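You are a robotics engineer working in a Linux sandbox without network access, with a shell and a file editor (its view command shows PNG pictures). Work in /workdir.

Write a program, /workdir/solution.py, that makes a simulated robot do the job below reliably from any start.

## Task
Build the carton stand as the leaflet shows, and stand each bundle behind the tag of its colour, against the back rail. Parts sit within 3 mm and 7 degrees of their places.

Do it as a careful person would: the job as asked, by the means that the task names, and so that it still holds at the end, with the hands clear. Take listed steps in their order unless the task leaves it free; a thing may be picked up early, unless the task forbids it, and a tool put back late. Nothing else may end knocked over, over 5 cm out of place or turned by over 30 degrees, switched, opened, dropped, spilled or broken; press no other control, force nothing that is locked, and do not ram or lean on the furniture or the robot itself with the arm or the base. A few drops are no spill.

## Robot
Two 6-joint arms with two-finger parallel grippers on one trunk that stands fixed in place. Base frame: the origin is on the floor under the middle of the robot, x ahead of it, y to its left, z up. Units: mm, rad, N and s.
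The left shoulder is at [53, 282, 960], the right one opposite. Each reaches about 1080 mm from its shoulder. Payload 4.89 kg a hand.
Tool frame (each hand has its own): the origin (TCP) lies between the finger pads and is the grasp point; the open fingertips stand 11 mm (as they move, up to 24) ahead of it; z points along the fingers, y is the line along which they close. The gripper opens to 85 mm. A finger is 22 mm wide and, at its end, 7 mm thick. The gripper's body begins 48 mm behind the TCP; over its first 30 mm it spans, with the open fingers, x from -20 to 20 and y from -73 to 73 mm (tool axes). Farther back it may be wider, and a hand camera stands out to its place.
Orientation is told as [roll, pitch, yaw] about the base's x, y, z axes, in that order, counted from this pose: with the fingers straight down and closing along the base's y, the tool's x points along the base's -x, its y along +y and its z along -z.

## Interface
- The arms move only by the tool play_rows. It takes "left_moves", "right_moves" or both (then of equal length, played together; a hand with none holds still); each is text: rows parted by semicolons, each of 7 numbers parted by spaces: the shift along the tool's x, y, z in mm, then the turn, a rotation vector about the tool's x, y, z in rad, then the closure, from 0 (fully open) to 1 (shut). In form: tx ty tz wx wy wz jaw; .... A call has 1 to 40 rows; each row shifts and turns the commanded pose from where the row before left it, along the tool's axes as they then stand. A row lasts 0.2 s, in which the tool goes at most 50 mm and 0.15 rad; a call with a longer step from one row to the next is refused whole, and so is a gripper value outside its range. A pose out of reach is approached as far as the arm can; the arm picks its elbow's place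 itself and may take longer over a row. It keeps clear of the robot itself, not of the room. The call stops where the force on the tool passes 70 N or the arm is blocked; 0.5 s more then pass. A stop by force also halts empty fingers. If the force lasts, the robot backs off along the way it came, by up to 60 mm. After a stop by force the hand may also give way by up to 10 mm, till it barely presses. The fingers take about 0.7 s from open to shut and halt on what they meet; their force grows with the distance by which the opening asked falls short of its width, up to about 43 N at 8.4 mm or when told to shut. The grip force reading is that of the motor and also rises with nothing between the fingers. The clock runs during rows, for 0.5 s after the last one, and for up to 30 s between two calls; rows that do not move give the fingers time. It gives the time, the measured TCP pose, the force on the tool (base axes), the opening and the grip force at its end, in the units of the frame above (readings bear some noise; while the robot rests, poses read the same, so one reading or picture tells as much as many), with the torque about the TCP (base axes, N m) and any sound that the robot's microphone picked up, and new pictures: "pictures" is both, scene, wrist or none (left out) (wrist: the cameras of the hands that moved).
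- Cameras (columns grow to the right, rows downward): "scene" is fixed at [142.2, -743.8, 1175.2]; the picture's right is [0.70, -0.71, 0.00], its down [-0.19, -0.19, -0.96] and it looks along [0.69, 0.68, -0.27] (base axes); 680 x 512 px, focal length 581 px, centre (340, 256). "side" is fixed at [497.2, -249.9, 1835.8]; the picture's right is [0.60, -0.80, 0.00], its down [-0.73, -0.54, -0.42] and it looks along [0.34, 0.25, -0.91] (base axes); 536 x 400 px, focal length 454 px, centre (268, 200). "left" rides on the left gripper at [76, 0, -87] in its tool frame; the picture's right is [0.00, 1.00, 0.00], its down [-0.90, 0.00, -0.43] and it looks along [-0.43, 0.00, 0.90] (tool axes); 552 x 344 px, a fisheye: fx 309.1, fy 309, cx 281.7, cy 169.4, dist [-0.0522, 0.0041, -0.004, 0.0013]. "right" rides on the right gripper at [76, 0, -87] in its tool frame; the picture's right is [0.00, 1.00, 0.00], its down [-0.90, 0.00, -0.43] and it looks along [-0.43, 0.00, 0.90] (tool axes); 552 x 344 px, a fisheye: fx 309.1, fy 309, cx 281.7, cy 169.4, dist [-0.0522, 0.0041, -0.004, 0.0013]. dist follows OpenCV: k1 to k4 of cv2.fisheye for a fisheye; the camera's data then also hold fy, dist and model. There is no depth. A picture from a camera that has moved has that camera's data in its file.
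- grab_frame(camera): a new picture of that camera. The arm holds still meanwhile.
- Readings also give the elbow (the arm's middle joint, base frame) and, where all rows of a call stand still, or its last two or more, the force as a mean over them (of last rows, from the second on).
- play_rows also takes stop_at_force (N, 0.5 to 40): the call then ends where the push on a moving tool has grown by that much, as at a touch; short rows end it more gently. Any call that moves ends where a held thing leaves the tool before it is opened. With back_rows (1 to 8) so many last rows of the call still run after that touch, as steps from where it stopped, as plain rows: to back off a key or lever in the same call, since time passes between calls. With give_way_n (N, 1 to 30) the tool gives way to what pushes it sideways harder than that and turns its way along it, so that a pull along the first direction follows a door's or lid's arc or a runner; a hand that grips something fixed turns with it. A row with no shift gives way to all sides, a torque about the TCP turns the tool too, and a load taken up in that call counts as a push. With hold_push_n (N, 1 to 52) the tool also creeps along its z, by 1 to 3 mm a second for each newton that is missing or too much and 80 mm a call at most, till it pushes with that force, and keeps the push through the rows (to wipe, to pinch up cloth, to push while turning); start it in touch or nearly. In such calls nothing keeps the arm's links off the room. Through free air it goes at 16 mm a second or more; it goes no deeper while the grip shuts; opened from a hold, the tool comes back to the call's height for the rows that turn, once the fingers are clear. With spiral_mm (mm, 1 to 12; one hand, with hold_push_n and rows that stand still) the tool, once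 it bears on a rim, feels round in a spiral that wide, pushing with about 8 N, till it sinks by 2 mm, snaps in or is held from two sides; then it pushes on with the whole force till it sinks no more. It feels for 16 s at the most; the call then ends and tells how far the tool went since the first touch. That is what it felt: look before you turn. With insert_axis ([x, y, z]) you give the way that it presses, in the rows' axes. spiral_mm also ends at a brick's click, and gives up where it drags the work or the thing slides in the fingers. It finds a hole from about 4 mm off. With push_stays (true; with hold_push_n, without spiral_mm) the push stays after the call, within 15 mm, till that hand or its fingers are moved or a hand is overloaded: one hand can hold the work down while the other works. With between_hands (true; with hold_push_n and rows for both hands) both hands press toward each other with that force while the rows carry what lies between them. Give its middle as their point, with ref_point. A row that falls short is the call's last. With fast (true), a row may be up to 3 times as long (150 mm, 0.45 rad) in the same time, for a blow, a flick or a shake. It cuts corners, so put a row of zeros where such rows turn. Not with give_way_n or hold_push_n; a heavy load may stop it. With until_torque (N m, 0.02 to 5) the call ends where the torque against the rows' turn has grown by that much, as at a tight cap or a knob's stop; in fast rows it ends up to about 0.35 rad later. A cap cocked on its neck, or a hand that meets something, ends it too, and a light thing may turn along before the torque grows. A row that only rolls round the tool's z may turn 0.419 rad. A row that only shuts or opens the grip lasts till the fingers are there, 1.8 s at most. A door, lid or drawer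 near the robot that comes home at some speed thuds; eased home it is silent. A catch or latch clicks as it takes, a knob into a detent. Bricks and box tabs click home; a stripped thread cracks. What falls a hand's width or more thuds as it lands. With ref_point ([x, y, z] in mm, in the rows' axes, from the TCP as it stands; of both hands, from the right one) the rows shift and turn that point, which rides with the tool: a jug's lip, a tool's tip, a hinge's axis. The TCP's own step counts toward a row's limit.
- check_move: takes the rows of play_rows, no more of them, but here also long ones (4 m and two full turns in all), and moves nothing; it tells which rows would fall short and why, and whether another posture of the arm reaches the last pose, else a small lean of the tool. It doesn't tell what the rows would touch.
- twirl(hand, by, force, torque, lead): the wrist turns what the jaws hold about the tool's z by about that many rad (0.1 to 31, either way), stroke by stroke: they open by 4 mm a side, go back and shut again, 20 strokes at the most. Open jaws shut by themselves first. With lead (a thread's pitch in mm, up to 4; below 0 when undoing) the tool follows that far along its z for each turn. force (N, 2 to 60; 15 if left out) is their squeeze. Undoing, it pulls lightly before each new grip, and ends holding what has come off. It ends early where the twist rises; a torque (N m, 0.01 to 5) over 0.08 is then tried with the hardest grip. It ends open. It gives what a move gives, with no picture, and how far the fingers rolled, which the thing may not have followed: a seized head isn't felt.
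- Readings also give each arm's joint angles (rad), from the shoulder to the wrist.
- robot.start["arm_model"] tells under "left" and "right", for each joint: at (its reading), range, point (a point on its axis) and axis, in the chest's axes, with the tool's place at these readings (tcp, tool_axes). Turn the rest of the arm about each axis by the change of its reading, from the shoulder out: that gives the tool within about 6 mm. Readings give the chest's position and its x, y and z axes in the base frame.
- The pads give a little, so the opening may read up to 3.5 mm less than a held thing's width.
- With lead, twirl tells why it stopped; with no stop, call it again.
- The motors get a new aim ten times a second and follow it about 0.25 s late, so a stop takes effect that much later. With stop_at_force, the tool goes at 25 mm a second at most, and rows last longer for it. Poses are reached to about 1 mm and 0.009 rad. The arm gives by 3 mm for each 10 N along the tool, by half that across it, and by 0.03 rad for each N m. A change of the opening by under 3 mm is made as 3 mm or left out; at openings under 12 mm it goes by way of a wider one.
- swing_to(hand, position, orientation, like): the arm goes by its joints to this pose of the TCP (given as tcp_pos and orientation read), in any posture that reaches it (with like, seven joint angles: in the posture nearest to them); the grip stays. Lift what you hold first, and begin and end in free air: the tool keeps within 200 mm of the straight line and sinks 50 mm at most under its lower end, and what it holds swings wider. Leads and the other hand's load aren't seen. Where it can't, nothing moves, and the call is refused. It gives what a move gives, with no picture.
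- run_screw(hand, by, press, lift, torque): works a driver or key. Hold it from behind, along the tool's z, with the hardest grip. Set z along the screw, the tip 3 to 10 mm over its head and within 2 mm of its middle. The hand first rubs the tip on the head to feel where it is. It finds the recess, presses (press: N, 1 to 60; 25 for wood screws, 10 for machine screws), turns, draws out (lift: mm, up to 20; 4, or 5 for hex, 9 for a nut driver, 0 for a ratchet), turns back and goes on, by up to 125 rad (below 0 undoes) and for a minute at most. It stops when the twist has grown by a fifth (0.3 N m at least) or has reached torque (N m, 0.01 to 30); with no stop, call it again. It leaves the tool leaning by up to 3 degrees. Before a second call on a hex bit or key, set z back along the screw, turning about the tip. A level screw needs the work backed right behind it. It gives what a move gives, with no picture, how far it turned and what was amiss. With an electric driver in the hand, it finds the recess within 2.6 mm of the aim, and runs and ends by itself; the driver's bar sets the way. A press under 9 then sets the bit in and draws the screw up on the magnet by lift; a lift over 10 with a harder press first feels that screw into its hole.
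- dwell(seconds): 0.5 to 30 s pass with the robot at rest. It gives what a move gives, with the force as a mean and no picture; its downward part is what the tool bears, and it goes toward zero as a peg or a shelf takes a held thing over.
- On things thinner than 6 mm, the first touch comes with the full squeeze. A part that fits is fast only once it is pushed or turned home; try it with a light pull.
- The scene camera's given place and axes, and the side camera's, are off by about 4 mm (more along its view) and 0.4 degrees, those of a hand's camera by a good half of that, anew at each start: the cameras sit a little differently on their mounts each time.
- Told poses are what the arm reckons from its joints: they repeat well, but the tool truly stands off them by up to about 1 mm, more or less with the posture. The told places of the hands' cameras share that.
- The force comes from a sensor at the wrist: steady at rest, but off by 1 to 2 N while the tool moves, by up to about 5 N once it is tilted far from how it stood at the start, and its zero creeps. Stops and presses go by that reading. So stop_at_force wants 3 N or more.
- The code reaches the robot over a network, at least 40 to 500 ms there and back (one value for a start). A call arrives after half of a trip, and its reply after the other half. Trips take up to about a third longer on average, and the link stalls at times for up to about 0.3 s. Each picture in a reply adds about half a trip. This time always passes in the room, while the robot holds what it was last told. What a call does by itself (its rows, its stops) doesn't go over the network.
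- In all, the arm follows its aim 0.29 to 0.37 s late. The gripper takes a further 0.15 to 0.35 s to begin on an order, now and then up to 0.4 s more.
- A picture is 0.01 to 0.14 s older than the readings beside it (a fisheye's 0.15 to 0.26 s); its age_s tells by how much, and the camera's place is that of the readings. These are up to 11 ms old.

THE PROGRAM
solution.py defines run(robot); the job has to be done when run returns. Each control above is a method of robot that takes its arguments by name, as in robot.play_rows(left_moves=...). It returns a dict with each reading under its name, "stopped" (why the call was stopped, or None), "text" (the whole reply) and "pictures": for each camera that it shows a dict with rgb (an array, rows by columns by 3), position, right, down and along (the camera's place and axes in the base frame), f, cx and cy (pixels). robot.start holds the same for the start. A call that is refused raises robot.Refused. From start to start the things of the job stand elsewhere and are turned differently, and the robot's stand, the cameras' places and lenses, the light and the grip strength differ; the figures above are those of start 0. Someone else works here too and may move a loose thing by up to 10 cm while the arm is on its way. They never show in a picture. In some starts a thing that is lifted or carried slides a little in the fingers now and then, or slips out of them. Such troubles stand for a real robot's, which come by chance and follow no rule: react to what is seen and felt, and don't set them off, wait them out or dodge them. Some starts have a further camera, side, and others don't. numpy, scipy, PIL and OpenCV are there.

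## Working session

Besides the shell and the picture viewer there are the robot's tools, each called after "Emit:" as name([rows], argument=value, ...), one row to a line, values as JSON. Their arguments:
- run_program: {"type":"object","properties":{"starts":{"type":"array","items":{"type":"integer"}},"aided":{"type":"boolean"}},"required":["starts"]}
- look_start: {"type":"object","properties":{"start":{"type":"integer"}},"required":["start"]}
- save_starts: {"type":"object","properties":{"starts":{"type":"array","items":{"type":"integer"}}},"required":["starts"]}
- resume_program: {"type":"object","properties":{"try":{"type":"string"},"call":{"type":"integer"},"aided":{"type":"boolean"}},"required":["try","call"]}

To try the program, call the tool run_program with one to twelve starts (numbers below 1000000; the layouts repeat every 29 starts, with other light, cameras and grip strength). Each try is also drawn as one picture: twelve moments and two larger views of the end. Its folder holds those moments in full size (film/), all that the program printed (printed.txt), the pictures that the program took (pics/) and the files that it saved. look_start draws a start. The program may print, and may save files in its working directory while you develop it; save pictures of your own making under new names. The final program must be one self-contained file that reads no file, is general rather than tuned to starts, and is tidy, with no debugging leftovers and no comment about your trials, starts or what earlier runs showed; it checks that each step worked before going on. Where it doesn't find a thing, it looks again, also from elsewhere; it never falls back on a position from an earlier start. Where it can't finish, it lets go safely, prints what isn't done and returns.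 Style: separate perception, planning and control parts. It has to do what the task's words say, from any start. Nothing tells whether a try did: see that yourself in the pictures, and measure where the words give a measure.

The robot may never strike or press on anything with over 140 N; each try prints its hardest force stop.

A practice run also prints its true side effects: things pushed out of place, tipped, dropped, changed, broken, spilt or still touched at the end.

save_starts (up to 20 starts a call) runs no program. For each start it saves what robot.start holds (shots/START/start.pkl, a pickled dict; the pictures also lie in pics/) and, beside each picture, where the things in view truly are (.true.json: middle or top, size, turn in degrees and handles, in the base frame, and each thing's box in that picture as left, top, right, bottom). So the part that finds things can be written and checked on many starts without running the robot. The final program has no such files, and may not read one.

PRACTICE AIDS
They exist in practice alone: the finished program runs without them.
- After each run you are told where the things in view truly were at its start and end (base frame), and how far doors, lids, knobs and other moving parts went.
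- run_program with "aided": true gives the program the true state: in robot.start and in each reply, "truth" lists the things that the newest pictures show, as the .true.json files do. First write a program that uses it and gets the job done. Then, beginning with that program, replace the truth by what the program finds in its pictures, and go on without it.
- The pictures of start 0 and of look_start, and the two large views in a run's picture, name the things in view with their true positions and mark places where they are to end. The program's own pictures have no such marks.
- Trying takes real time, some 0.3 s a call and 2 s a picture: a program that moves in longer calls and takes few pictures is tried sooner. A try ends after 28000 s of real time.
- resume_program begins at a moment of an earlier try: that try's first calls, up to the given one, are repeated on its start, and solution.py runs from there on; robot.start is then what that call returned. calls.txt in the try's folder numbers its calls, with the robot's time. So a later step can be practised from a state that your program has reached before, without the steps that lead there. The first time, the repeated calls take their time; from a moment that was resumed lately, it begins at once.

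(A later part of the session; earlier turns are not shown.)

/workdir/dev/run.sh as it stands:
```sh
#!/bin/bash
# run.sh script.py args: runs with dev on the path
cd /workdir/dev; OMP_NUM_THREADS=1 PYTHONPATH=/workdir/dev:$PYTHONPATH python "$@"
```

```bash
cd /workdir; ls runs/020_start42; sed -n '/^\[16[5-9]/,/^\[24[0-9]/p' runs/020_start42/log.txt | cut -c1-230
```

```text
calls.txt
film
film.png
log.txt
pics
printed.txt
snaps.pkl
solution.py
[166   399s]    fit base yellow [165, 166] sup 0.94 n 744 moved [ 0.04 -0.11  0.38 -0.04  0.08 -0.02] to [869.41  15.97 780.58]
[166   399s]    fit hoop dark [165, 166] sup 0.89 n 131 moved [-0.11 -0.08 -0.26  0.11  0.05 -0.29] to [764.79  38.95 759.93]
[166   399s]    fit base yellow [165, 166] sup 0.95 n 743 moved [ 0.03 -0.12  0.28 -0.04  0.07 -0.02] to [869.4   15.97 780.48]
[166   399s]    fit hoop dark [165, 166] sup 0.89 n 131 moved [-0.15  0.   -0.5   0.22  0.07 -0.3 ] to [764.75  39.03 759.69]
[166   399s] SEAT hoop 1 [ 0.02  0.13 -0.77 -0.03 -0.15 -0.27] base [869.41  15.97 780.2    0.     0.    91.11] 
[166   399s] PICK back rail     left  cost  4.8 site [  0. -26.  21.] w18 tilt  0 roll   66 str 630 room 9.0 open 36 at [669.   3. 792.] cpu 1.5
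[167   405s]    play right 15  at [ 439.6 -419.8 1037.6] err [-0.4   0.2  -0.6   0.11 -0.   -0.11] F [ 0.1 -0.1 -0.6] gap 24.1 0.0  
[168   407s]    play left 6  at [669.1   3.7 842.5] err [0.12 0.41 0.11 0.11 0.23 0.09] F [-0.4 -0.1  0.7] gap 24.1 0.1  
[169   409s]    play left 3  at [669.2   3.7 842.5] err [0.17 0.25 0.07 0.07 0.14 0.05] F [-0.3 -0.1  0.7] gap 35.9 0.1  
[170   409s]    fit rail grey [170] sup 1.00 n 75 moved [ 0.21 -0.04  0.12 -0.01  0.   -0.08] to [669.13  29.25 758.32]
[171   412s]    play left 12 {'stop_at_force': 6} at [669.5   3.3 792.5] err [0.35 0.05 0.11 0.11 0.23 0.17] F [-0.4 -0.6  0.1] gap 35.9 0.2  
[172   414s]    play left 3  at [669.6   3.3 792.6] err [ 0.45  0.05  0.21  0.11  0.17 -0.34] F [ 0.1 -0.2  0.3] gap 18.1 29.9  
[173   416s]    play left 6 {'stop_at_force': 15} at [669.6   3.1 812.6] err [ 0.45 -0.15  0.21  0.    0.17 -0.34] F [-0.8 -0.8 -1.3] gap 18.1 29.6  
[173   416s] PUT  back rail     left  cost  3.1 site [  0. -26.  21.] w18 tilt  0 roll  -12 str 779 room 7.9 open 36 lean 0 cpu 0.0
[174   422s]    play left 27  at [894.2 128.2 853.8] err [ 0.96 -0.26 -0.59  0.   -0.   -0.31] F [ 0.  -0.7 -0.8] gap 18.1 29.9  
[175   429s]    play right 27  at [811.   -1.  915.5] err [ 0.15  0.31 -0.58  0.03 -0.02  0.02] F [-1.5 -1.  -0.2] gap 24.1 0.0  
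[177   429s]    fit base yellow [176, 177] sup 0.94 n 651 moved [-0.   -0.16  0.09  0.02  0.08  0.03] to [869.41  15.82 780.28]
[177   429s]    fit rail grey [176, 177] sup 0.95 n 151 moved [-0.51 -0.29  0.1   0.18 -0.    0.25] to [867.86 127.84 819.86]
[178   431s]    play left 4 {'stop_at_force': 8} at [894.3 128.6 849.2] err [ 0.49  0.03  0.2   0.16 -0.2  -0.09] F [-0.6 -0.4 -0.5] gap 18.1 29.6  
[179   434s]    play left 20 {'stop_at_force': 6} at [894.2 128.5 830.2] err [ 0.39 -0.07 17.82  0.15 -0.09 -0.09] F [-0.2 -0.2 -0.7] gap 18.1 29.8 stopped in row 13 (left hand): the force on the tool changed by as much as was ask
[179   434s] LOWER FAILED back rail
[180   436s]    play left 6  at [893.7 127.8 854.5] err [-0.11 -0.77  0.12 -0.13  0.08 -0.09] F [-0.1 -0.3 -1.1] gap 18.1 30.1  
[182   436s]    fit base yellow [181, 182] sup 0.94 n 649 moved [ 0.01 -0.08  0.15  0.04  0.09  0.  ] to [869.43  15.74 780.34]
[182   436s]    fit rail grey [181, 182] sup 0.93 n 151 moved [ 0.14  0.07  0.16  0.17  0.17 -0.02] to [867.17 127.05 820.52]
[183   438s]    play left 4 {'stop_at_force': 8} at [893.9 127.8 849.7] err [ 0.2  -0.68  0.2  -0.01  0.16 -0.11] F [ 0.3 -0.1 -0.1] gap 18.1 29.9  
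[184   443s]    play left 20 {'stop_at_force': 6} at [894.3 128.3 814.4] err [ 0.6  -0.18  1.91 -0.01 -0.01 -0.11] F [-1.7 -0.1  1.2] gap 18.1 29.7  
[185   445s]    play left 3  at [894.2 128.2 813.6] err [ 0.5  -0.28  1.11 -0.01 -0.01 -0.11] F [ 0.  -0.2  0. ] gap 35.9 0.0  
[186   448s]    play left 8  at [894.2 128.3 863.8] err [ 0.5  -0.18  1.31 -0.01 -0.01 -0.11] F [-0.2 -0.4  0.4] gap 35.9 0.1  
[188   448s]    fit base yellow [187, 188] sup 0.95 n 646 moved [-0.12 -0.03  0.17  0.11  0.1  -0.03] to [869.31  15.71 780.37]
[188   448s]    fit rail grey [187, 188] sup 0.97 n 183 moved [ 0.26 -0.36  0.17  0.1  -0.01 -0.11] to [867.47 127.36 780.37]
[188   448s] SEAT back rail [-0.34 -0.31 -0.21 -0.11  0.01 -0.08] base [869.31  15.71 780.2    0.    -0.    91.1 ] 
[188   448s] PICK green tag     left  cost  7.9 site [ 0.  0. 41.] w34 tilt 10 roll   -2 str 531 room 7.3 open 52 at [722. 266. 815.] cpu 0.3
[189   451s]    play left 9  at [713.2 266.6 865.5] err [ 0.06  0.14  1.11 -0.28  0.2   0.04] F [-0.3 -0.6  0.2] gap 35.9 0.0  
[190   453s]    play left 3  at [713.3 266.4 865.6] err [ 0.13 -0.12  0.77 -0.11  0.12  0.03] F [ 0.  -0.3  0. ] gap 52.2 0.0  
[191   453s]    fit tag green [191] sup 1.00 n 62 moved [ 0.32 -0.17 -0.02 -0.   -0.    0.09] to [724.25 266.24 762.17]
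[192   457s]    play left 12 {'stop_at_force': 6} at [721.7 266.  815.4] err [-0.44 -0.25  0.25  0.11 -0.2  -0.1 ] F [-0.8  0.2  0.5] gap 52.2 0.0  
[193   459s]    play left 3  at [721.7 266.  815.5] err [-0.44 -0.25  0.35  0.11 -0.2  -0.1 ] F [-0.9  0.1  0.7] gap 34.0 18.2  
[194   462s]    play left 8 {'stop_at_force': 15} at [721.9 266.2 845. ] err [-0.24 -0.05 -0.15  0.11 -0.2  -0.1 ] F [ 0.2  0.1 -0.3] gap 34.0 16.7  
[194   462s] PUT  green tag     left  cost  3.2 site [ 0.  0. 41.] w34 tilt 10 roll   65 str 764 room 8.3 open 52 lean 0 cpu 0.0
[195   468s]    play right 27  at [ 440.4 -420.7 1037.7] err [ 0.4  -0.7  -0.5   0.11  0.    0.29] F [ 0.  -0.3 -0.2] gap 24.1 0.1  
[196   474s]    play left 26  at [793.4 -89.8 853.3] err [ 0.08 -0.13  0.15  0.2  -0.11  0.22] F [-0.9 -0.5  0.2] gap 34.0 16.9  
[197   478s]    play right 13  at [ 737.1 -194.7 1015.7] err [ 0.68 -0.49 -0.26  0.08  0.09  0.09] F [-1.2 -1.  -0.6] gap 24.1 0.0  
[199   478s]    fit base yellow [198, 199] sup 0.96 n 349 moved [-0.21  0.34  0.1   0.05  0.01  0.01] to [869.09  16.04 780.3 ]
[199   478s]    fit tag green [198, 199] sup 0.69 n 71 moved [ 0.09 -1.17 -0.09 -0.72  0.08  0.04] to [793.74 -92.79 800.35]
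[199   478s]    fit tag green [198, 199] sup 0.74 n 72 moved [ 0.04 -1.75 -0.52 -1.05  0.22  0.18] to [793.69 -93.36 799.91]
[199   478s]    fit tag green [198, 199] sup 0.62 n 80 moved [-0.03  0.95 -5.27  4.1   0.4   0.16] to [793.6  -90.66 803.17]
[199   478s]    fit tag green [198, 199] sup 0.62 n 82 moved [ 0.33 -8.07  1.3  -8.33 -0.25  0.06] to [793.77 -90.74 802.76]
[199   478s]    fit tag green [198, 199] sup 0.74 n 72 moved [-0.2   7.15 -1.45 11.45  0.61  0.18] to [793.65 -93.41 799.95]
[199   478s]    fit tag green [198, 199] sup 0.65 n 75 moved [  0.21  -5.72   4.07 -13.93  -0.34   0.14] to [793.88 -97.35 794.51]
[199   478s]    fit tag green [198, 199] sup 0.62 n 81 moved [ 0.25 -8.04 -6.39 -8.51 -0.04  0.14] to [793.67 -90.71 803.07]
[199   478s]    fit tag green [198, 199] sup 0.62 n 80 moved [-0.24  9.82 -6.19 16.59  0.73  0.16] to [793.6  -90.75 803.21]
[199   478s]    fit tag green [198, 199] sup 0.12 n 93 moved [ 0.01 -2.49 -2.02 -7.04 -0.13  0.02] to [793.47 -85.17 789.44]
[199   478s]    fit tag green [198, 199] sup 0.63 n 79 moved [ 0.01  3.12  3.02 -2.06 -0.03  0.15] to [793.88 -97.45 794.42]
[199   478s]    fit tag green [198, 199] sup 0.48 n 92 moved [  0.53 -14.59  -4.43 -14.61  -0.42   0.11] to [793.94 -96.21 796.  ]
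[199   478s]    fit tag green [198, 199] sup 0.62 n 82 moved [-0.21 10.74  2.36  4.2   0.27  0.19] to [793.67 -90.88 802.8 ]
[199   478s]    fit tag green [198, 199] sup 0.50 n 80 moved [ 0.18 -8.25 -4.24  3.36  0.33  0.11] to [793.58 -89.87 804.2 ]
[199   478s]    fit tag green [198, 199] sup 0.62 n 81 moved [-0.24 10.76 -5.4   4.16  0.4   0.2 ] to [793.62 -90.85 803.04]
[199   478s]    fit tag green [198, 199] sup 0.47 n 85 moved [  0.63 -22.32  -3.9  -21.32  -0.49   0.15] to [793.84 -95.   797.56]
[199   478s]    fit tag green [198, 199] sup 0.49 n 90 moved [ 0.27 -5.6  -5.12 -2.48 -0.02  0.14] to [793.89 -96.17 796.27]
[199   478s]    fit tag green [198, 199] sup 0.62 n 82 moved [ 0.04  1.74  1.32 -8.33 -0.1   0.19] to [793.71 -90.93 802.79]
[199   478s]    fit tag green [198, 199] sup 0.61 n 83 moved [-0.43 19.62  1.23 16.33  0.59  0.18] to [793.65 -90.95 802.63]
[199   478s]    fit tag green [198, 199] sup 0.62 n 82 moved [  0.5  -17.03  -1.91 -21.37  -0.49   0.16] to [793.72 -90.83 802.68]
[199   478s]    fit tag green [198, 199] sup 0.17 n 40 moved [ 0.21 -9.83  5.17 -7.09 -0.15 -0.01] to [ 794.26 -119.3   809.62]
[199   478s]    fit tag green [198, 199] sup 0.39 n 97 moved [  0.68 -16.56  -5.33 -12.85  -0.51  -0.02] to [794.12 -98.19 785.11]
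[199   478s]    fit tag green [198, 199] sup 0.77 n 72 moved [-0.17  7.88  9.04 -1.03  0.19  0.27] to [793.73 -93.74 799.48]
[199   478s]    fit tag green [198, 199] sup 0.53 n 72 moved [  0.46 -18.26  -9.36 -10.6   -0.    -0.01] to [793.65 -90.94 800.1 ]
[199   478s]    fit tag green [198, 199] sup 0.72 n 71 moved [-0.03 -2.32 -8.8  11.33  0.71  0.12] to [793.58 -92.89 800.59]
[199   478s]    fit tag green [198, 199] sup 0.62 n 82 moved [ 0.02  1.84 -6.39 -8.43 -0.03  0.16] to [793.68 -90.83 803.07]
[199   478s]    fit tag green [198, 199] sup 0.34 n 70 moved [ -0.06  -3.07  -0.73 -10.64   0.09   0.09] to [ 794.01 -113.63  808.67]
[199   478s]    fit tag green [198, 199] sup 0.62 n 82 moved [  0.48 -16.9   -9.63 -21.51  -0.43   0.13] to [793.7  -90.7  802.95]
[199   478s]    fit tag green [198, 199] sup 0.62 n 37 moved [ 0.02 -6.45 -6.21 -3.69  0.24  0.04] to [ 794.06 -115.9   806.25]
[199   478s]    fit tag green [198, 199] sup 0.63 n 79 moved [  0.18  -9.53   8.45 -19.11  -0.38   0.07] to [ 793.87 -101.16  788.89]
[199   478s]    fit tag green [198, 199] sup 0.63 n 82 moved [  0.81 -27.4   -1.34 -31.61  -0.9   -0.05] to [ 794.04 -100.08  790.11]
[199   478s]    fit tag green [198, 199] sup 0.62 n 77 moved [ 0.33 -9.2  -0.29 -6.8  -0.15  0.13] to [793.97 -99.78 791.1 ]
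[199   478s]    fit tag green [198, 199] sup 0.62 n 84 moved [ 0.02  1.67 11.   -8.13 -0.11  0.2 ] to [793.71 -91.   802.46]
[199   478s]    fit tag green [198, 199] sup 0.75 n 74 moved [-0.46 17.01  8.11 11.55  0.59  0.26] to [793.65 -93.56 799.51]
[199   478s]    fit tag green [198, 199] sup 0.29 n 108 moved [  0.76 -19.49  -6.58 -29.88  -0.94  -0.04] to [794.01 -93.3  788.  ]
[199   478s]    fit tag green [198, 199] sup 0.65 n 77 moved [-0.23 12.03  0.13 10.75  0.37  0.21] to [793.84 -97.44 794.59]
[199   478s]    fit tag green [198, 199] sup 0.20 n 91 moved [  0.39  -9.41  -5.69 -12.94  -0.36   0.03] to [793.87 -92.1  775.77]
[199   478s]    fit tag green [198, 199] sup 0.61 n 79 moved [-0.02 -0.54  7.69 -6.57 -0.05  0.15] to [ 793.87 -101.12  789.08]
[199   478s]    fit tag green [198, 199] sup 0.63 n 83 moved [  0.71 -26.86  -2.   -21.37  -0.48   0.13] to [793.7  -90.67 802.58]
[199   478s]    fit tag green [198, 199] sup 0.49 n 90 moved [ 0.05  3.49 -7.89 10.46  0.36  0.16] to [793.87 -95.97 796.56]
[199   478s]    fit tag green [198, 199] sup 0.44 n 72 moved [  0.26  -5.58  -4.63 -21.25  -0.53   0.11] to [793.72 -89.38 799.96]
[199   478s]    fit tag green [198, 199] sup 0.62 n 37 moved [-0.21  3.17  1.35 -3.61  0.2   0.08] to [ 794.08 -116.29  805.81]
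[199   478s]    fit tag green [198, 199] sup 0.47 n 60 moved [  0.59 -23.55 -12.34 -19.43  -0.31   0.08] to [793.57 -87.35 800.24]
[199   478s]    fit tag green [198, 199] sup 0.00 n 19 moved [  0.23 -10.69   5.52  -7.61  -0.15  -0.01] to [ 794.03 -110.15  817.98]
[199   478s]    fit tag green [198, 199] sup 0.13 n 39 moved [  0.35  -8.77   0.15 -13.76  -0.44  -0.05] to [793.8  -92.57 812.74]
[199   478s]    fit tag green [198, 199] sup 0.35 n 69 moved [-0.22  5.71 -3.86  2.54  0.31  0.06] to [ 794.05 -113.75  808.6 ]
[199   478s]    fit tag green [198, 199] sup 0.33 n 106 moved [  0.6  -15.77   1.8   -9.96  -0.38  -0.01] to [794.05 -97.4  782.24]
[199   478s]    fit tag green [198, 199] sup 0.24 n 115 moved [ 0.11  8.97  1.52  3.05 -0.18  0.01] to [794.03 -92.66 781.97]
[199   478s]    fit tag green [198, 199] sup 0.22 n 92 moved [  1.18 -29.85 -13.23 -32.43  -1.11  -0.08] to [794.2  -93.66 781.35]
[199   478s]    fit tag green [198, 199] sup 0.49 n 49 moved [ 0.16 -0.26 -2.49 -0.97  0.07  0.2 ] to [794.01 -99.73 791.97]
[199   478s]    fit tag green [198, 199] sup 0.66 n 72 moved [  0.34  -9.46   4.52 -18.6   -0.52   0.04] to [793.82 -93.27 799.1 ]
[199   478s]    fit tag green [198, 199] sup 0.71 n 27 moved [-0.1  -1.64 13.91 -9.93  0.    0.1 ] to [ 794.2  -121.1   808.37]
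[199   478s]    fit tag green [198, 199] sup 0.13 n 93 moved [-0.1   1.24  4.37  3.03  0.12  0.02] to [793.15 -71.45 785.82]
[199   478s]    fit tag green [198, 199] sup 0.64 n 80 moved [ 0.23 -9.99  8.22 -6.65 -0.1   0.14] to [ 793.9  -100.57  789.61]
[199   478s]    fit tag green [198, 199] sup 0.32 n 78 moved [ 0.21  2.7  -1.66 -3.5  -0.3   0.01] to [793.92 -89.98 779.81]
[199   478s]    fit tag green [198, 199] sup 0.30 n 99 moved [-0.18 15.31  3.51  9.08  0.13  0.03] to [793.94 -95.26 784.91]
[199   478s]    fit tag green [198, 199] sup 0.13 n 90 moved [ 0.28 -3.84 -1.62 -1.39 -0.12 -0.  ] to [793.55 -77.65 782.97]
[199   478s]    fit tag green [198, 199] sup 0.56 n 81 moved [-0.29  8.36  4.98  6.68  0.37  0.15] to [ 793.8  -101.11  789.44]
[199   478s]    fit tag green [198, 199] sup 0.63 n 83 moved [  0.79 -27.22  -9.01 -38.39  -1.03   0.11] to [793.77 -90.94 802.53]
[199   478s]    fit tag green [198, 199] sup 0.58 n 27 moved [ 0.01 -5.12  1.49  0.43  0.32  0.07] to [ 794.28 -124.72  812.83]
[199   478s]    fit tag green [198, 199] sup 0.09 n 86 moved [-0.08  0.44  1.92  0.27  0.06  0.03] to [792.96 -63.37 786.5 ]
[199   478s]    fit tag green [198, 199] sup 0.36 n 91 moved [ 0.31  0.71  3.67  8.39 -0.07  0.01] to [794.17 -98.76 788.13]
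[199   478s]    fit tag green [198, 199] sup 0.18 n 93 moved [ 0.11  2.08 -3.98 -3.22 -0.17  0.02] to [793.61 -81.73 780.61]
[199   478s]    fit tag green [198, 199] sup 0.54 n 84 moved [-0.59 17.26  3.82  6.87  0.47  0.14] to [ 793.74 -102.2   788.29]
[199   478s]    fit tag green [198, 199] sup 0.09 n 54 moved [  0.36 -13.15 -13.12 -22.32  -0.54   0.07] to [793.32 -76.86 806.42]
[199   478s]    fit tag green [198, 199] sup 0.00 n 5 moved [-0.05  1.53 -0.91 -1.25  0.04  0.02] to [ 794.21 -118.07  818.43]
[199   478s]    fit tag green [198, 199] sup 0.08 n 76 moved [ 0.31 -5.54 -9.13 -3.4  -0.18 -0.02] to [793.32 -69.26 792.41]
[199   478s]    fit tag green [198, 199] sup 0.23 n 22 moved [-0.02 -0.9   0.13  0.76  0.03 -0.01] to [ 794.27 -120.5   801.47]
[199   478s]    fit tag green [198, 199] sup 0.33 n 69 moved [ 0.05 -5.15  4.5   1.05  0.11  0.03] to [792.8  -58.87 816.04]
[199   478s]    fit tag green [198, 199] sup 0.21 n 19 moved [ 0.04 -0.7   0.99  0.93 -0.03 -0.01] to [ 794.08 -110.3   812.33]
[199   478s]    fit tag green [198, 199] sup 0.08 n 61 moved [ -1.03  14.83 -11.21  -1.18   0.52   0.09] to [792.18 -58.88 800.33]
[199   478s]    fit tag green [198, 199] sup 0.64 n 24 moved [-0.05  3.55  2.57 -0.9  -0.05  0.02] to [ 794.45 -126.05  813.92]
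[199   478s]    fit tag green [198, 199] sup 0.13 n 69 moved [-0.02 -4.75 -2.13  1.92  0.24  0.1 ] to [792.71 -58.46 817.4 ]
[199   478s]    fit tag green [198, 199] sup 0.90 n 21 moved [-0.16 -0.54  2.12  3.3   0.34  0.02] to [ 793.87 -110.14  821.45]
< truncated lines 125-239 >
...8 -0.26  8.7  -6.8   0.05  0.13] to [ 793.81 -100.83  789.6 ]
[210   503s]    fit tag green [209, 210] sup 0.30 n 77 moved [  0.58 -22.34 -16.89 -18.5   -0.39  -0.08] to [793.68 -86.14 787.19]
[210   503s]    fit tag green [209, 210] sup 0.50 n 80 moved [ -0.21   1.4  -10.57   5.81   0.53   0.1 ] to [793.72 -98.06 793.38]
[210   503s]    fit tag green [209, 210] sup 0.47 n 82 moved [  0.13  -8.43  -2.97 -20.58  -0.25   0.21] to [793.68 -92.23 801.12]
[210   503s]    fit tag green [209, 210] sup 0.25 n 81 moved [-0.19  1.71 -0.11  3.65  0.35  0.05] to [ 794.19 -117.75  803.86]
[210   503s]    fit tag green [209, 210] sup 0.37 n 62 moved [  0.22 -11.41  -6.79  -8.8   -0.1   -0.01] to [793.3  -75.22 805.29]
[210   503s]    fit tag green [209, 210] sup 0.24 n 17 moved [  0.24 -10.8    4.92 -10.8   -0.22  -0.  ] to [ 794.15 -110.26  816.87]
[210   503s]    fit tag green [209, 210] sup 0.64 n 77 moved [  0.1   -6.58  -8.63 -21.92  -0.38   0.18] to [793.64 -90.38 803.46]
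[210   503s]    fit tag green [209, 210] sup 0.32 n 68 moved [-0.28  6.07 -3.08  2.37  0.4   0.07] to [ 794.09 -113.38  808.88]
[210   503s]    fit tag green [209, 210] sup 0.41 n 88 moved [  0.25 -15.32   1.22  -8.74  -0.13  -0.02] to [793.81 -96.94 781.16]
[210   503s]    fit tag green [209, 210] sup 0.23 n 124 moved [-0.19  9.83  2.2   3.65  0.05 -0.01] to [793.83 -91.79 782.15]
[210   503s]    fit tag green [209, 210] sup 0.10 n 77 moved [  0.4  -12.85 -14.48  -8.73  -0.24  -0.03] to [793.52 -76.66 779.6 ]
[210   503s]    fit tag green [209, 210] sup 0.17 n 90 moved [-0.23  3.05  3.77  5.55  0.29 -0.  ] to [793.71 -96.42 797.72]
[210   503s]    fit tag green [209, 210] sup 0.66 n 80 moved [  0.09  -6.81   8.74 -21.64  -0.45   0.2 ] to [793.67 -90.61 802.83]
[210   503s]    fit tag green [209, 210] sup 0.69 n 30 moved [  0.02  -2.2   15.71 -11.67  -0.22   0.04] to [ 794.43 -121.66  809.67]
[210   503s]    fit tag green [209, 210] sup 0.33 n 94 moved [  0.47 -20.72  -2.86 -15.    -0.36   0.05] to [793.82 -93.41 778.09]
[210   503s]    fit tag green [209, 210] sup 0.60 n 78 moved [ 0.06 -9.57  9.38 -6.94  0.    0.13] to [ 793.82 -100.15  790.27]
[210   503s]    fit tag green [209, 210] sup 0.32 n 88 moved [-0.02  3.05  0.92 -3.97 -0.15 -0.04] to [793.79 -89.63 781.89]
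[210   503s]    fit tag green [209, 210] sup 0.15 n 99 moved [ 0.09 12.33 -1.9  12.38 -0.14 -0.03] to [794.31 -98.24 779.  ]
[210   503s]    fit tag green [209, 210] sup 0.29 n 78 moved [  0.54  -9.94  -8.43 -10.6   -0.52  -0.02] to [793.91 -83.75 775.65]
[210   503s]    fit tag green [209, 210] sup 0.61 n 80 moved [-0.42  8.78  6.06  6.35  0.44  0.17] to [ 793.77 -100.68  790.02]
[210   503s]    fit tag green [209, 210] sup 0.38 n 55 moved [  0.28 -11.78  -7.3  -21.67  -0.5   -0.04] to [793.37 -75.5  803.74]
[210   503s]    fit tag green [209, 210] sup 0.25 n 8 moved [ 0.12 -3.99  0.99  0.03  0.02  0.01] to [ 794.49 -123.59  811.84]
[210   503s]    fit tag green [209, 210] sup 0.17 n 72 moved [  0.47 -13.77  -9.36  -7.46  -0.27  -0.04] to [793.61 -77.58 774.72]
[210   503s]    fit tag green [209, 210] sup 0.48 n 52 moved [-0.51 -2.86  3.75  0.22  0.51  0.11] to [ 793.45 -102.33  787.7 ]
[210   503s]    fit tag green [209, 210] sup 0.34 n 88 moved [  0.15  -5.63  -2.02 -16.82  -0.4   -0.07] to [793.75 -89.44 782.06]
[210   503s]    fit tag green [209, 210] sup 0.48 n 84 moved [-0.56 17.21  4.53  6.69  0.38  0.13] to [ 793.87 -102.26  788.49]
[210   503s]    fit tag green [209, 210] sup 0.36 n 53 moved [  0.66 -20.4  -17.67 -32.88  -0.81  -0.13] to [793.73 -84.12 801.36]
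[210   503s]    fit tag green [209, 210] sup 0.29 n 24 moved [ 0.36 -2.94  5.97 -9.77 -0.22  0.08] to [ 794.72 -122.53  824.81]
[210   503s]    fit tag green [209, 210] sup 0.29 n 86 moved [  0.66 -22.51 -14.29 -29.44  -0.77  -0.14] to [793.76 -86.23 786.75]
[210   503s]    fit tag green [209, 210] sup 0.17 n 23 moved [-0.15  1.15 -0.05  2.58  0.13 -0.02] to [ 794.24 -118.45  800.79]
[210   503s]    fit tag green [209, 210] sup 0.12 n 58 moved [ 0.37 -4.49 -4.59 -2.48 -0.14 -0.06] to [793.22 -58.21 806.44]
[210   503s]    fit tag green [209, 210] sup 0.32 n 22 moved [-0.02  0.84  0.05  2.56 -0.03 -0.04] to [ 794.12 -108.76  810.88]
[210   503s]    fit tag green [209, 210] sup 0.54 n 74 moved [  0.51 -20.43 -11.91 -51.38  -1.32   0.13] to [793.82 -94.15 799.13]
[210   503s]    fit tag green [209, 210] sup 0.29 n 24 moved [ 0.21  2.25  5.07 -5.98 -0.16  0.08] to [ 794.82 -127.34  815.91]
[210   503s]    fit tag green [209, 210] sup 0.03 n 59 moved [  0.64 -22.82 -15.61 -18.1   -0.46  -0.07] to [793.48 -76.54 803.42]
[210   503s]    fit tag green [209, 210] sup 0.60 n 21 moved [-0.08  0.74  1.15  5.52  0.29  0.04] to [ 794.05 -108.85  819.99]
[210   503s]    fit tag green [209, 210] sup 0.30 n 63 moved [  0.14 -10.18  -8.79  -4.58   0.15   0.12] to [793.44 -83.89 810.25]
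[210   503s]    fit tag green [209, 210] sup 0.40 n 55 moved [-0.34 10.2  -6.54 11.63  0.6   0.07] to [ 794.25 -119.39  812.3 ]
[210   503s]    fit tag green [209, 210] sup 0.03 n 67 moved [ 0.48 -8.59 -8.51 -4.71 -0.25 -0.05] to [793.35 -62.32 792.53]
[210   503s]    fit tag green [209, 210] sup 0.48 n 39 moved [-0.22  0.56 -0.2  -7.14  0.1   0.05] to [ 793.94 -109.04  800.64]
[210   503s]    fit tag green [209, 210] sup 0.35 n 68 moved [ 0.07 -3.07 -0.37  0.42  0.1   0.02] to [793.4  -76.79 800.67]
[210   503s]    fit tag green [209, 210] sup 0.33 n 24 moved [ 0.36  2.36 14.13 -5.3  -0.32  0.12] to [ 794.99 -127.24  814.97]
[210   503s]    fit tag green [209, 210] sup 0.13 n 91 moved [ 0.17 -2.89 -4.27 -2.08 -0.13 -0.02] to [793.3  -66.62 786.77]
[210   503s]    fit tag green [209, 210] sup 0.49 n 38 moved [-0.11  2.81  1.21 -8.66  0.04  0.17] to [ 794.3  -116.79  792.06]
[210   503s]    fit tag green [209, 210] sup 0.13 n 95 moved [ 0.28 -9.62 -8.85 -4.97 -0.14 -0.02] to [793.17 -63.35 782.18]
[210   503s]    fit tag green [209, 210] sup 0.48 n 39 moved [-0.   -5.28  3.18 -8.37  0.05  0.14] to [ 794.18 -114.89  794.01]
[210   503s]    fit tag green [209, 210] sup 0.13 n 102 moved [-0.07  4.94 -7.37  2.59  0.    0.  ] to [793.29 -68.79 783.67]
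[210   503s]    fit tag green [209, 210] sup 0.04 n 47 moved [-0.05  1.22 -1.06  0.61  0.03 -0.  ] to [ 794.59 -128.38  789.79]
[210   503s]    fit tag green [209, 210] sup 0.36 n 55 moved [  0.42 -14.64 -13.45  -5.82  -0.05   0.01] to [793.29 -69.81 809.02]
[210   503s]    fit tag green [209, 210] sup 0.20 n 45 moved [ 0.28  0.    8.03 -9.54 -0.37  0.01] to [ 794.83 -128.23  830.24]
[210   503s]    fit tag green [209, 210] sup 0.00 n 49 moved [ 0. -0.  0.  0. -0. -0.] to [792.85 -55.17 830.47]
[210   503s]    fit tag green [209, 210] sup 0.35 n 26 moved [-0.04 -0.28 -0.96  1.42  0.01 -0.01] to [ 794.49 -128.5   829.26]
[210   503s]    fit tag green [209, 210] sup 0.06 n 85 moved [  0.25  -6.46 -11.73  -4.48  -0.17  -0.03] to [793.13 -61.64 800.74]
[210   503s]    fit tag green [209, 210] sup 0.16 n 19 moved [ 0.06 -2.17  2.9   0.3  -0.03 -0.01] to [ 794.63 -130.4   815.11]
[210   503s]    fit tag green [209, 210] sup 0.00 n 69 moved [-0.01  0.64 -0.72 -0.22 -0.01 -0.  ] to [792.62 -44.53 821.75]
[210   503s]    fit tag green [209, 210] sup 0.53 n 34 moved [ 0.01 -3.02  3.03  0.15  0.23  0.04] to [ 794.33 -121.25  825.24]
[210   503s]    fit tag green [209, 210] sup 0.34 n 58 moved [  0.24 -13.32  -5.46  -5.52   0.12   0.17] to [793.33 -78.49 817.02]
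[210   503s]    fit tag green [209, 210] sup 0.39 n 28 moved [-0.05  4.01  4.79 -1.28 -0.05  0.03] to [ 794.74 -134.22  827.  ]
[210   503s]    fit tag green [209, 210] sup 0.35 n 60 moved [  0.64 -24.25 -21.67  -7.04  -0.1   -0.03] to [793.25 -69.42 808.8 ]
[210   503s]    fit tag green [209, 210] sup 0.51 n 35 moved [ 0.03  1.28 -1.24  1.29  0.14  0.04] to [ 794.34 -116.95  828.97]
[210   503s]    fit tag green [209, 210] sup 0.34 n 58 moved [-0.02 -8.89 -6.06  4.42  0.06  0.13] to [793.05 -74.05 824.41]
[210   503s]    fit tag green [209, 210] sup 0.38 n 29 moved [-0.11  4.14 -2.93 -1.2  -0.05 -0.  ] to [ 794.66 -134.08  827.28]
[210   503s]    fit tag green [209, 210] sup 0.04 n 75 moved [ 0.97 -4.22 -5.72 -2.74 -0.48 -0.14] to [793.62 -49.39 806.74]
[210   503s]    fit tag green [209, 210] sup 0.25 n 63 moved [-0.03  1.77 -0.07 -3.29 -0.11 -0.02] to [ 794.31 -116.46  812.14]
[210   503s]    fit tag green [209, 210] sup 0.33 n 60 moved [ 0.22 -6.22 -4.54 -3.95 -0.05 -0.  ] to [793.33 -71.39 807.93]
[210   503s]    fit tag green [209, 210] sup 0.18 n 22 moved [ 0.14  6.35  9.66 -4.04 -0.18  0.1 ] to [ 794.94 -131.88  821.88]
[210   503s]    fit tag green [209, 210] sup 0.13 n 99 moved [ 0.13 -3.58 -5.75 -2.8  -0.1  -0.02] to [793.03 -58.76 796.72]
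[210   503s]    fit tag green [209, 210] sup 0.23 n 83 moved [-0.25  5.25 -0.31 -2.15  0.05 -0.01] to [ 794.34 -122.98  801.91]
[210   503s]    fit tag green [209, 210] sup 0.08 n 92 moved [ 0.26 -8.04 -7.97 -4.52 -0.14 -0.02] to [792.93 -53.22 794.5 ]
[210   503s]    fit tag green [209, 210] sup 0.33 n 57 moved [0.19 2.6  1.71 3.63 0.05 0.12] to [ 794.55 -115.63  803.92]
[210   503s]    fit tag green [209, 210] sup 0.13 n 86 moved [-0.13  7.   -2.42  3.57  0.06  0.  ] to [793.01 -58.17 800.05]
[210   503s]    fit tag green [209, 210] sup 0.13 n 23 moved [ 0.07 -3.07  3.02 -1.36 -0.05 -0.01] to [ 794.9  -141.3   805.23]
[210   503s]    fit base yellow [209, 210] sup 0.97 n 387 moved [-0.13  0.96  0.18  0.12 -0.07  0.04] to [868.92  16.53 780.37]
[210   503s]    fit tag green [209, 210] sup 0.68 n 67 moved [-0.13 -0.24 -0.48 -0.03  0.09  0.1 ] to [793.48 -92.08 800.87]
[211   508s]    play left 4 {'stop_at_force': 8} at [793.3 -88.6 847.8] err [ 0.17  0.25 -0.1  -0.08 -0.02 -0.17] F [-1.  -0.4 -0.1] gap 34.0 17.1  
[212   512s]    play left 20 {'stop_at_force': 6} at [793.2 -88.8 813.2] err [ 0.07  0.05  2.27 -0.08 -0.02 -0.17] F [-0.7 -0.2  2.7] gap 34.0 17.6  
[213   514s]    play left 3  at [793.1 -89.2 811.3] err [-0.03 -0.35  0.37 -0.08 -0.02 -0.17] F [-0.5 -0.5 -0.2] gap 52.2 0.0  
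[214   516s]    play left 8  at [792.9 -80.2 860.8] err [-0.06 -0.03  0.63 -0.08 -0.02 -0.17] F [-0.2 -0.6 -0.2] gap 52.2 0.1  
[216   516s]    fit base yellow [215, 216] sup 0.96 n 355 moved [-0.27  0.12  0.15  0.04  0.04 -0.  ] to [868.72  16.44 780.35]
[216   516s]    fit tag green [215, 216] sup 0.86 n 96 moved [-0.2   0.29  0.02 -0.12  0.03  0.07] to [792.92 -90.93 760.22]
[216   516s]    fit base yellow [215, 216] sup 0.96 n 356 moved [-0.31  0.19  0.15  0.04  0.05 -0.  ] to [868.68  16.5  780.35]
[216   516s]    fit tag green [215, 216] sup 0.86 n 96 moved [-0.33  0.22  0.04 -0.31  0.16  0.23] to [792.79 -91.   760.23]
[216   516s] SEAT green tag [ 0.15 -0.09 -0.11 -0.01  0.17  0.07] base [868.72  16.44 780.2    0.     0.    91.14] 
[216   516s] PICK hoop 5        right cost 30.0 site [45.  0. 56.] w 6 skim tilt 30 roll   16 str 784 room 0.1 open 11 at [957.  -0. 827.] cpu 1.5
[217   524s]    play left 19  at [ 440.5  420.8 1037.2] err [ 0.5  0.8 -1.   0.   0.  -0. ] F [-0.6 -0.8  0.4] gap 52.2 0.1  
[218   530s]    play right 29  at [922.4  -2.1 886.4] err [ 0.22 -0.58 -1.06 -0.13 -0.13  0.06] F [-1.  -0.2  0.8] gap 24.1 0.1  
[219   532s]    play right 3  at [922.5  -2.1 886.5] err [ 0.23 -0.35 -0.54 -0.08 -0.08  0.04] F [-1.2 -0.2  0.7] gap 10.7 0.1  
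[220   538s]    play right 25 {'stop_at_force': 4} at [961.9  -0.4 826.6] err [-0.03 -0.1  -0.09 -0.13 -0.13  0.06] F [-0.3 -0.2  0.5] gap 10.7 0.0  
[221   539s]    play right 3  at [961.9  -0.5 826.7] err [-0.03 -0.2   0.01 -0.23 -0.13  0.  ] F [-0.5 -0.2  0.1] gap 5.9 28.5  
[222   542s]    play right 10 {'stop_at_force': 15} at [957.1  -1.1 866.2] err [ 0.17 -0.69 -0.51 -0.23 -0.13  0.  ] F [-0.4 -0.3 -0.8] gap 5.9 28.6  
[222   542s] PASS hoop 5        left  cost  6.3 site [-45.   0.  56.] w 6 tilt 28 roll   47 str 721 room 9.2 open 24 at [810.  49. 961.] cpu 1.0
[223   548s]    play right 18  at [827.4 -46.  924.9] err [ 0.36 -0.14 -0.51 -0.04  0.06  0.01] F [-1.1 -0.8  0. ] gap 5.9 28.3  
[224   552s]    play left 16  at [ 811.7   72.  1005.3] err [-0.3  -0.19  0.65 -0.11 -0.2  -0.05] F [-2.1  0.1 -0.3] gap 52.2 0.1  
[225   554s]    play left 3  at [ 811.7   72.1 1005. ] err [-0.18 -0.01  0.09 -0.13 -0.03 -0.07] F [-2.   0.  -0.2] gap 24.1 0.0  
[227   554s]    fit base yellow [226, 227] sup 0.96 n 941 moved [ 0.62 -0.28  0.19  0.01  0.09 -0.01] to [869.34  16.16 780.39]
[227   554s]    fit hoop dark [226, 227] sup 0.23 n 81 moved [ 0.12  0.01 -0.81 -0.11 -0.08 -0.07] to [800.13  19.58 880.29]
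[227   554s]    fit hoop dark [226, 227] sup 0.97 n 101 moved [-5.58 -4.08  2.46 -0.6   1.12  1.08] to [794.43  15.5  883.57]
[227   554s]    fit base yellow [226, 227] sup 0.96 n 940 moved [ 0.86 -0.44  0.21  0.02  0.12 -0.01] to [869.58  15.99 780.4 ]
[227   554s]    fit hoop dark [226, 227] sup 0.95 n 102 moved [ 0.21 -0.05 -0.24  0.12 -0.08  0.44] to [794.63  15.45 883.33]
[227   554s] PUT  hoop 5        right cost 13.3 site [45.  0. 56.] w 6 skim tilt 32 roll   17 str 780 room -0.5 open 11 lean 0 cpu 0.0
[228   558s]    play right 14  at [958.5  -2.8 866.2] err [ 0.48 -1.06 -0.52  0.16  0.31 -0.23] F [-0.4  0.1  0.5] gap 5.9 28.7  
[229   561s]    play left 7  at [920.8 133.1 951. ] err [-0.07 -0.07 -0.22 -0.32  0.14 -0.27] F [-3.4 -0.6 -0.3] gap 24.1 0.1  
[231   561s]    fit base yellow [230, 231] sup 0.97 n 652 moved [-0.05  0.26  0.1  -0.03  0.11  0.03] to [869.53  16.25 780.29]
[231   561s]    fit hoop dark [230, 231] sup 0.95 n 138 moved [-0.18 -0.33 -0.1   0.04  0.17 -0.93] to [973.2   42.06 799.62]
[232   564s]    play right 4 {'stop_at_force': 8} at [959.2  -2.  861. ] err [ 0.36 -0.75 -0.2  -0.26  0.13 -0.17] F [-0.9  0.  -0.3] gap 5.9 28.4  
[233   568s]    play right 20 {'stop_at_force': 6} at [959.   -1.9 826.2] err [ 0.16 -0.65  1.45 -0.26  0.02 -0.17] F [ 0.1 -0.1  2. ] gap 5.9 28.0  
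[234   570s]    play right 3  at [959.   -1.9 825.3] err [ 0.16 -0.65  0.55 -0.26  0.02 -0.17] F [-0.3  0.   1.2] gap 12.9 0.0  
[235   572s]    play right 3  at [959.   -1.9 825.3] err [ 0.16 -0.65  0.55 -0.26  0.02 -0.17] F [-0.2  0.2  0.9] gap 10.7 0.0  
[236   575s]    play right 10  at [922.1  -1.9 884.7] err [-0.07 -0.01  0.32 -0.26  0.02 -0.17] F [-0.3 -0.1  0. ] gap 10.7 0.1  
[238   575s]    fit base yellow [237, 238] sup 0.98 n 727 moved [-0.19  0.14  0.42 -0.04  0.12 -0.06] to [869.34  16.39 780.61]
[238   575s]    fit hoop dark [237, 238] sup 0.92 n 153 moved [-0.23 -0.73 -0.49 -0.09 -0.16 -0.18] to [972.78  42.61 759.7 ]
[238   575s] SEAT hoop 5 [-0.74  0.04 -0.68 -0.28  0.06 -0.11] base [869.34  16.39 780.2    0.     0.    91.09] 
[238   575s] PICK orange tag    right cost  8.4 site [ 0.  0. 41.] w34 tilt 10 roll   36 str 773 room 9.0 open 52 at [722. 203. 815.] cpu 0.7
[239   581s]    play left 18  at [ 440.2  419.7 1038.4] err [ 0.2  -0.3   0.2  -0.   -0.17 -0.11] F [-0.2 -0.8  0.1] gap 24.1 0.1  
[240   585s]    play right 16  at [712.7 202.8 864.1] err [-0.37  0.17 -0.29  0.    0.03  0.05] F [-0.1 -0.3  0.8] gap 10.7 0.1  
```

```bash
cd /workdir; grep -E "PART (base|hoop)|SEAT hoop" runs/020_start42/log.txt | sed -n '12,40p' | cut -c1-150; grep -E "^\[20[1-8].*fit (hoop|base)" runs/020_start42/log.txt | cut -c1-170 | head -30; dev/run.sh replay.py 020_start42 198 199 209 210
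```

```text
[ 81   182s] PART hoop 4 [887.47  50.59 783.    65.23  75.24  75.24]  
[ 81   182s] PART hoop 5 [972.91  42.87 759.75   0.14  -0.03 -88.69] seat OK
[114   280s] SEAT hoop 4 [-0.4   0.47 -0.69 -0.15 -0.02  0.03] base [869.59  16.4  780.2    0.     0.    91.18] 
[132   326s] SEAT hoop 3 [ 0.39  0.13 -0.77 -0.05  0.03  0.14] base [869.57  15.62 780.2    0.     0.    91.11] 
[149   362s] SEAT hoop 2 [-0.37  0.08 -0.66 -0.11 -0.07  0.19] base [869.46  15.95 780.2    0.     0.    91.16] 
[166   399s] SEAT hoop 1 [ 0.02  0.13 -0.77 -0.03 -0.15 -0.27] base [869.41  15.97 780.2    0.     0.    91.11] 
[206   492s] PART base [869.05  15.57 780.2    0.    -0.    91.12]  
[206   492s] PART hoop 1 [764.44  38.55 759.42   0.14   0.1  -89.15] seat OK
[206   492s] PART hoop 2 [868.48  40.2  759.54   0.14  -0.03 -88.68] seat OK
[206   492s] PART hoop 3 [920.41  41.97 759.42   0.02  -0.06 -88.74] seat OK
[206   492s] PART hoop 4 [816.1   39.14 759.51   0.14  -0.1  -88.85] seat OK
[206   492s] PART hoop 5 [976.56  44.52 759.42   0.08   0.43 -88.76] seat 
[238   575s] SEAT hoop 5 [-0.74  0.04 -0.68 -0.28  0.06 -0.11] base [869.34  16.39 780.2    0.     0.    91.09] 
[317   772s] PART base [869.33  16.2  780.2    0.     0.    91.16]  
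[317   772s] PART hoop 1 [764.71  39.1  759.42   0.14   0.1  -89.11] seat OK
[317   772s] PART hoop 2 [868.75  40.83 759.54   0.14  -0.03 -88.64] seat OK
[317   772s] PART hoop 3 [920.68  42.64 759.42   0.02  -0.06 -88.7 ] seat OK
[317   772s] PART hoop 4 [816.38  39.73 759.51   0.14  -0.1  -88.81] seat OK
[317   772s] PART hoop 5 [972.78  42.56 759.52   0.17  -0.26 -88.95] seat OK
[405   994s] PART base [869.41  16.39 780.2   -0.     0.    91.2 ]  
[405   994s] PART hoop 1 [764.77  39.23 759.42   0.14   0.1  -89.07] seat OK
[405   994s] PART hoop 2 [868.81  41.02 759.54   0.14  -0.03 -88.61] seat OK
[405   994s] PART hoop 3 [920.73  42.86 759.42   0.02  -0.06 -88.66] seat OK
[405   994s] PART hoop 4 [816.43  39.89 759.51   0.14  -0.1  -88.77] seat OK
[405   994s] PART hoop 5 [972.83  42.82 759.52   0.17  -0.26 -88.91] seat OK
[434  1056s] PART base [869.4   16.36 780.2    0.    -0.    91.16]  
[434  1056s] PART hoop 1 [764.79  39.27 759.42   0.14   0.1  -89.11] seat OK
[434  1056s] PART hoop 2 [868.82  40.99 759.54   0.14  -0.03 -88.65] seat OK
[434  1056s] PART hoop 3 [920.75  42.8  759.42   0.02  -0.06 -88.7 ] seat OK
[206   492s]    fit base yellow [206, 204, 202] sup 0.92 n 953 moved [-0.26 -0.13  0.28  0.08  0.05  0.02] to [869.05  15.57 780.48]
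[206   492s]    fit hoop dark [202, 204, 206] sup 0.91 n 87 moved [-0.08  0.3   0.02 -0.    0.01 -0.01] to [764.36  38.85 759.44]
[206   492s]    fit hoop dark [202, 204, 206] sup 0.90 n 88 moved [ 0.02  1.2  -0.17 -0.01  0.03  0.06] to [764.46  39.75 759.25]
[206   492s]    fit hoop dark [202, 204, 206] sup 0.91 n 88 moved [-0.22  0.74 -0.84 -0.72  0.25  0.17] to [764.22  39.29 758.58]
[206   492s]    fit hoop dark [204, 206, 202] sup 0.97 n 152 moved [-0.08  0.41  0.03  0.01  0.    0.23] to [868.4   40.61 759.57]
[206   492s]    fit hoop dark [206, 204, 202] sup 0.94 n 195 moved [ 0.01  0.3   0.05  0.01 -0.    0.13] to [920.41  42.27 759.47]
[206   492s]    fit hoop dark [202, 204, 206] sup 0.92 n 134 moved [-0.17  0.38  0.09  0.   -0.    0.06] to [815.94  39.52 759.59]
[206   492s]    fit hoop dark [202, 204, 206] sup 0.91 n 134 moved [-0.01  1.22 -0.04  0.03 -0.02  0.16] to [816.09  40.36 759.47]
[206   492s]    fit hoop dark [202, 204, 206] sup 0.91 n 134 moved [ 0.23  1.71  0.04  0.45 -0.24  0.19] to [816.33  40.85 759.55]
[206   492s]    fit hoop dark [206, 204, 202] sup 0.81 n 223 moved [ 0.99  0.06  0.34  0.06  0.1  -0.34] to [973.84  42.23 760.09]
[206   492s]    fit hoop dark [206, 204, 202] sup 0.97 n 218 moved [ 3.71  2.35 -0.33  0.25  0.34 -0.03] to [976.56  44.52 759.42]
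```

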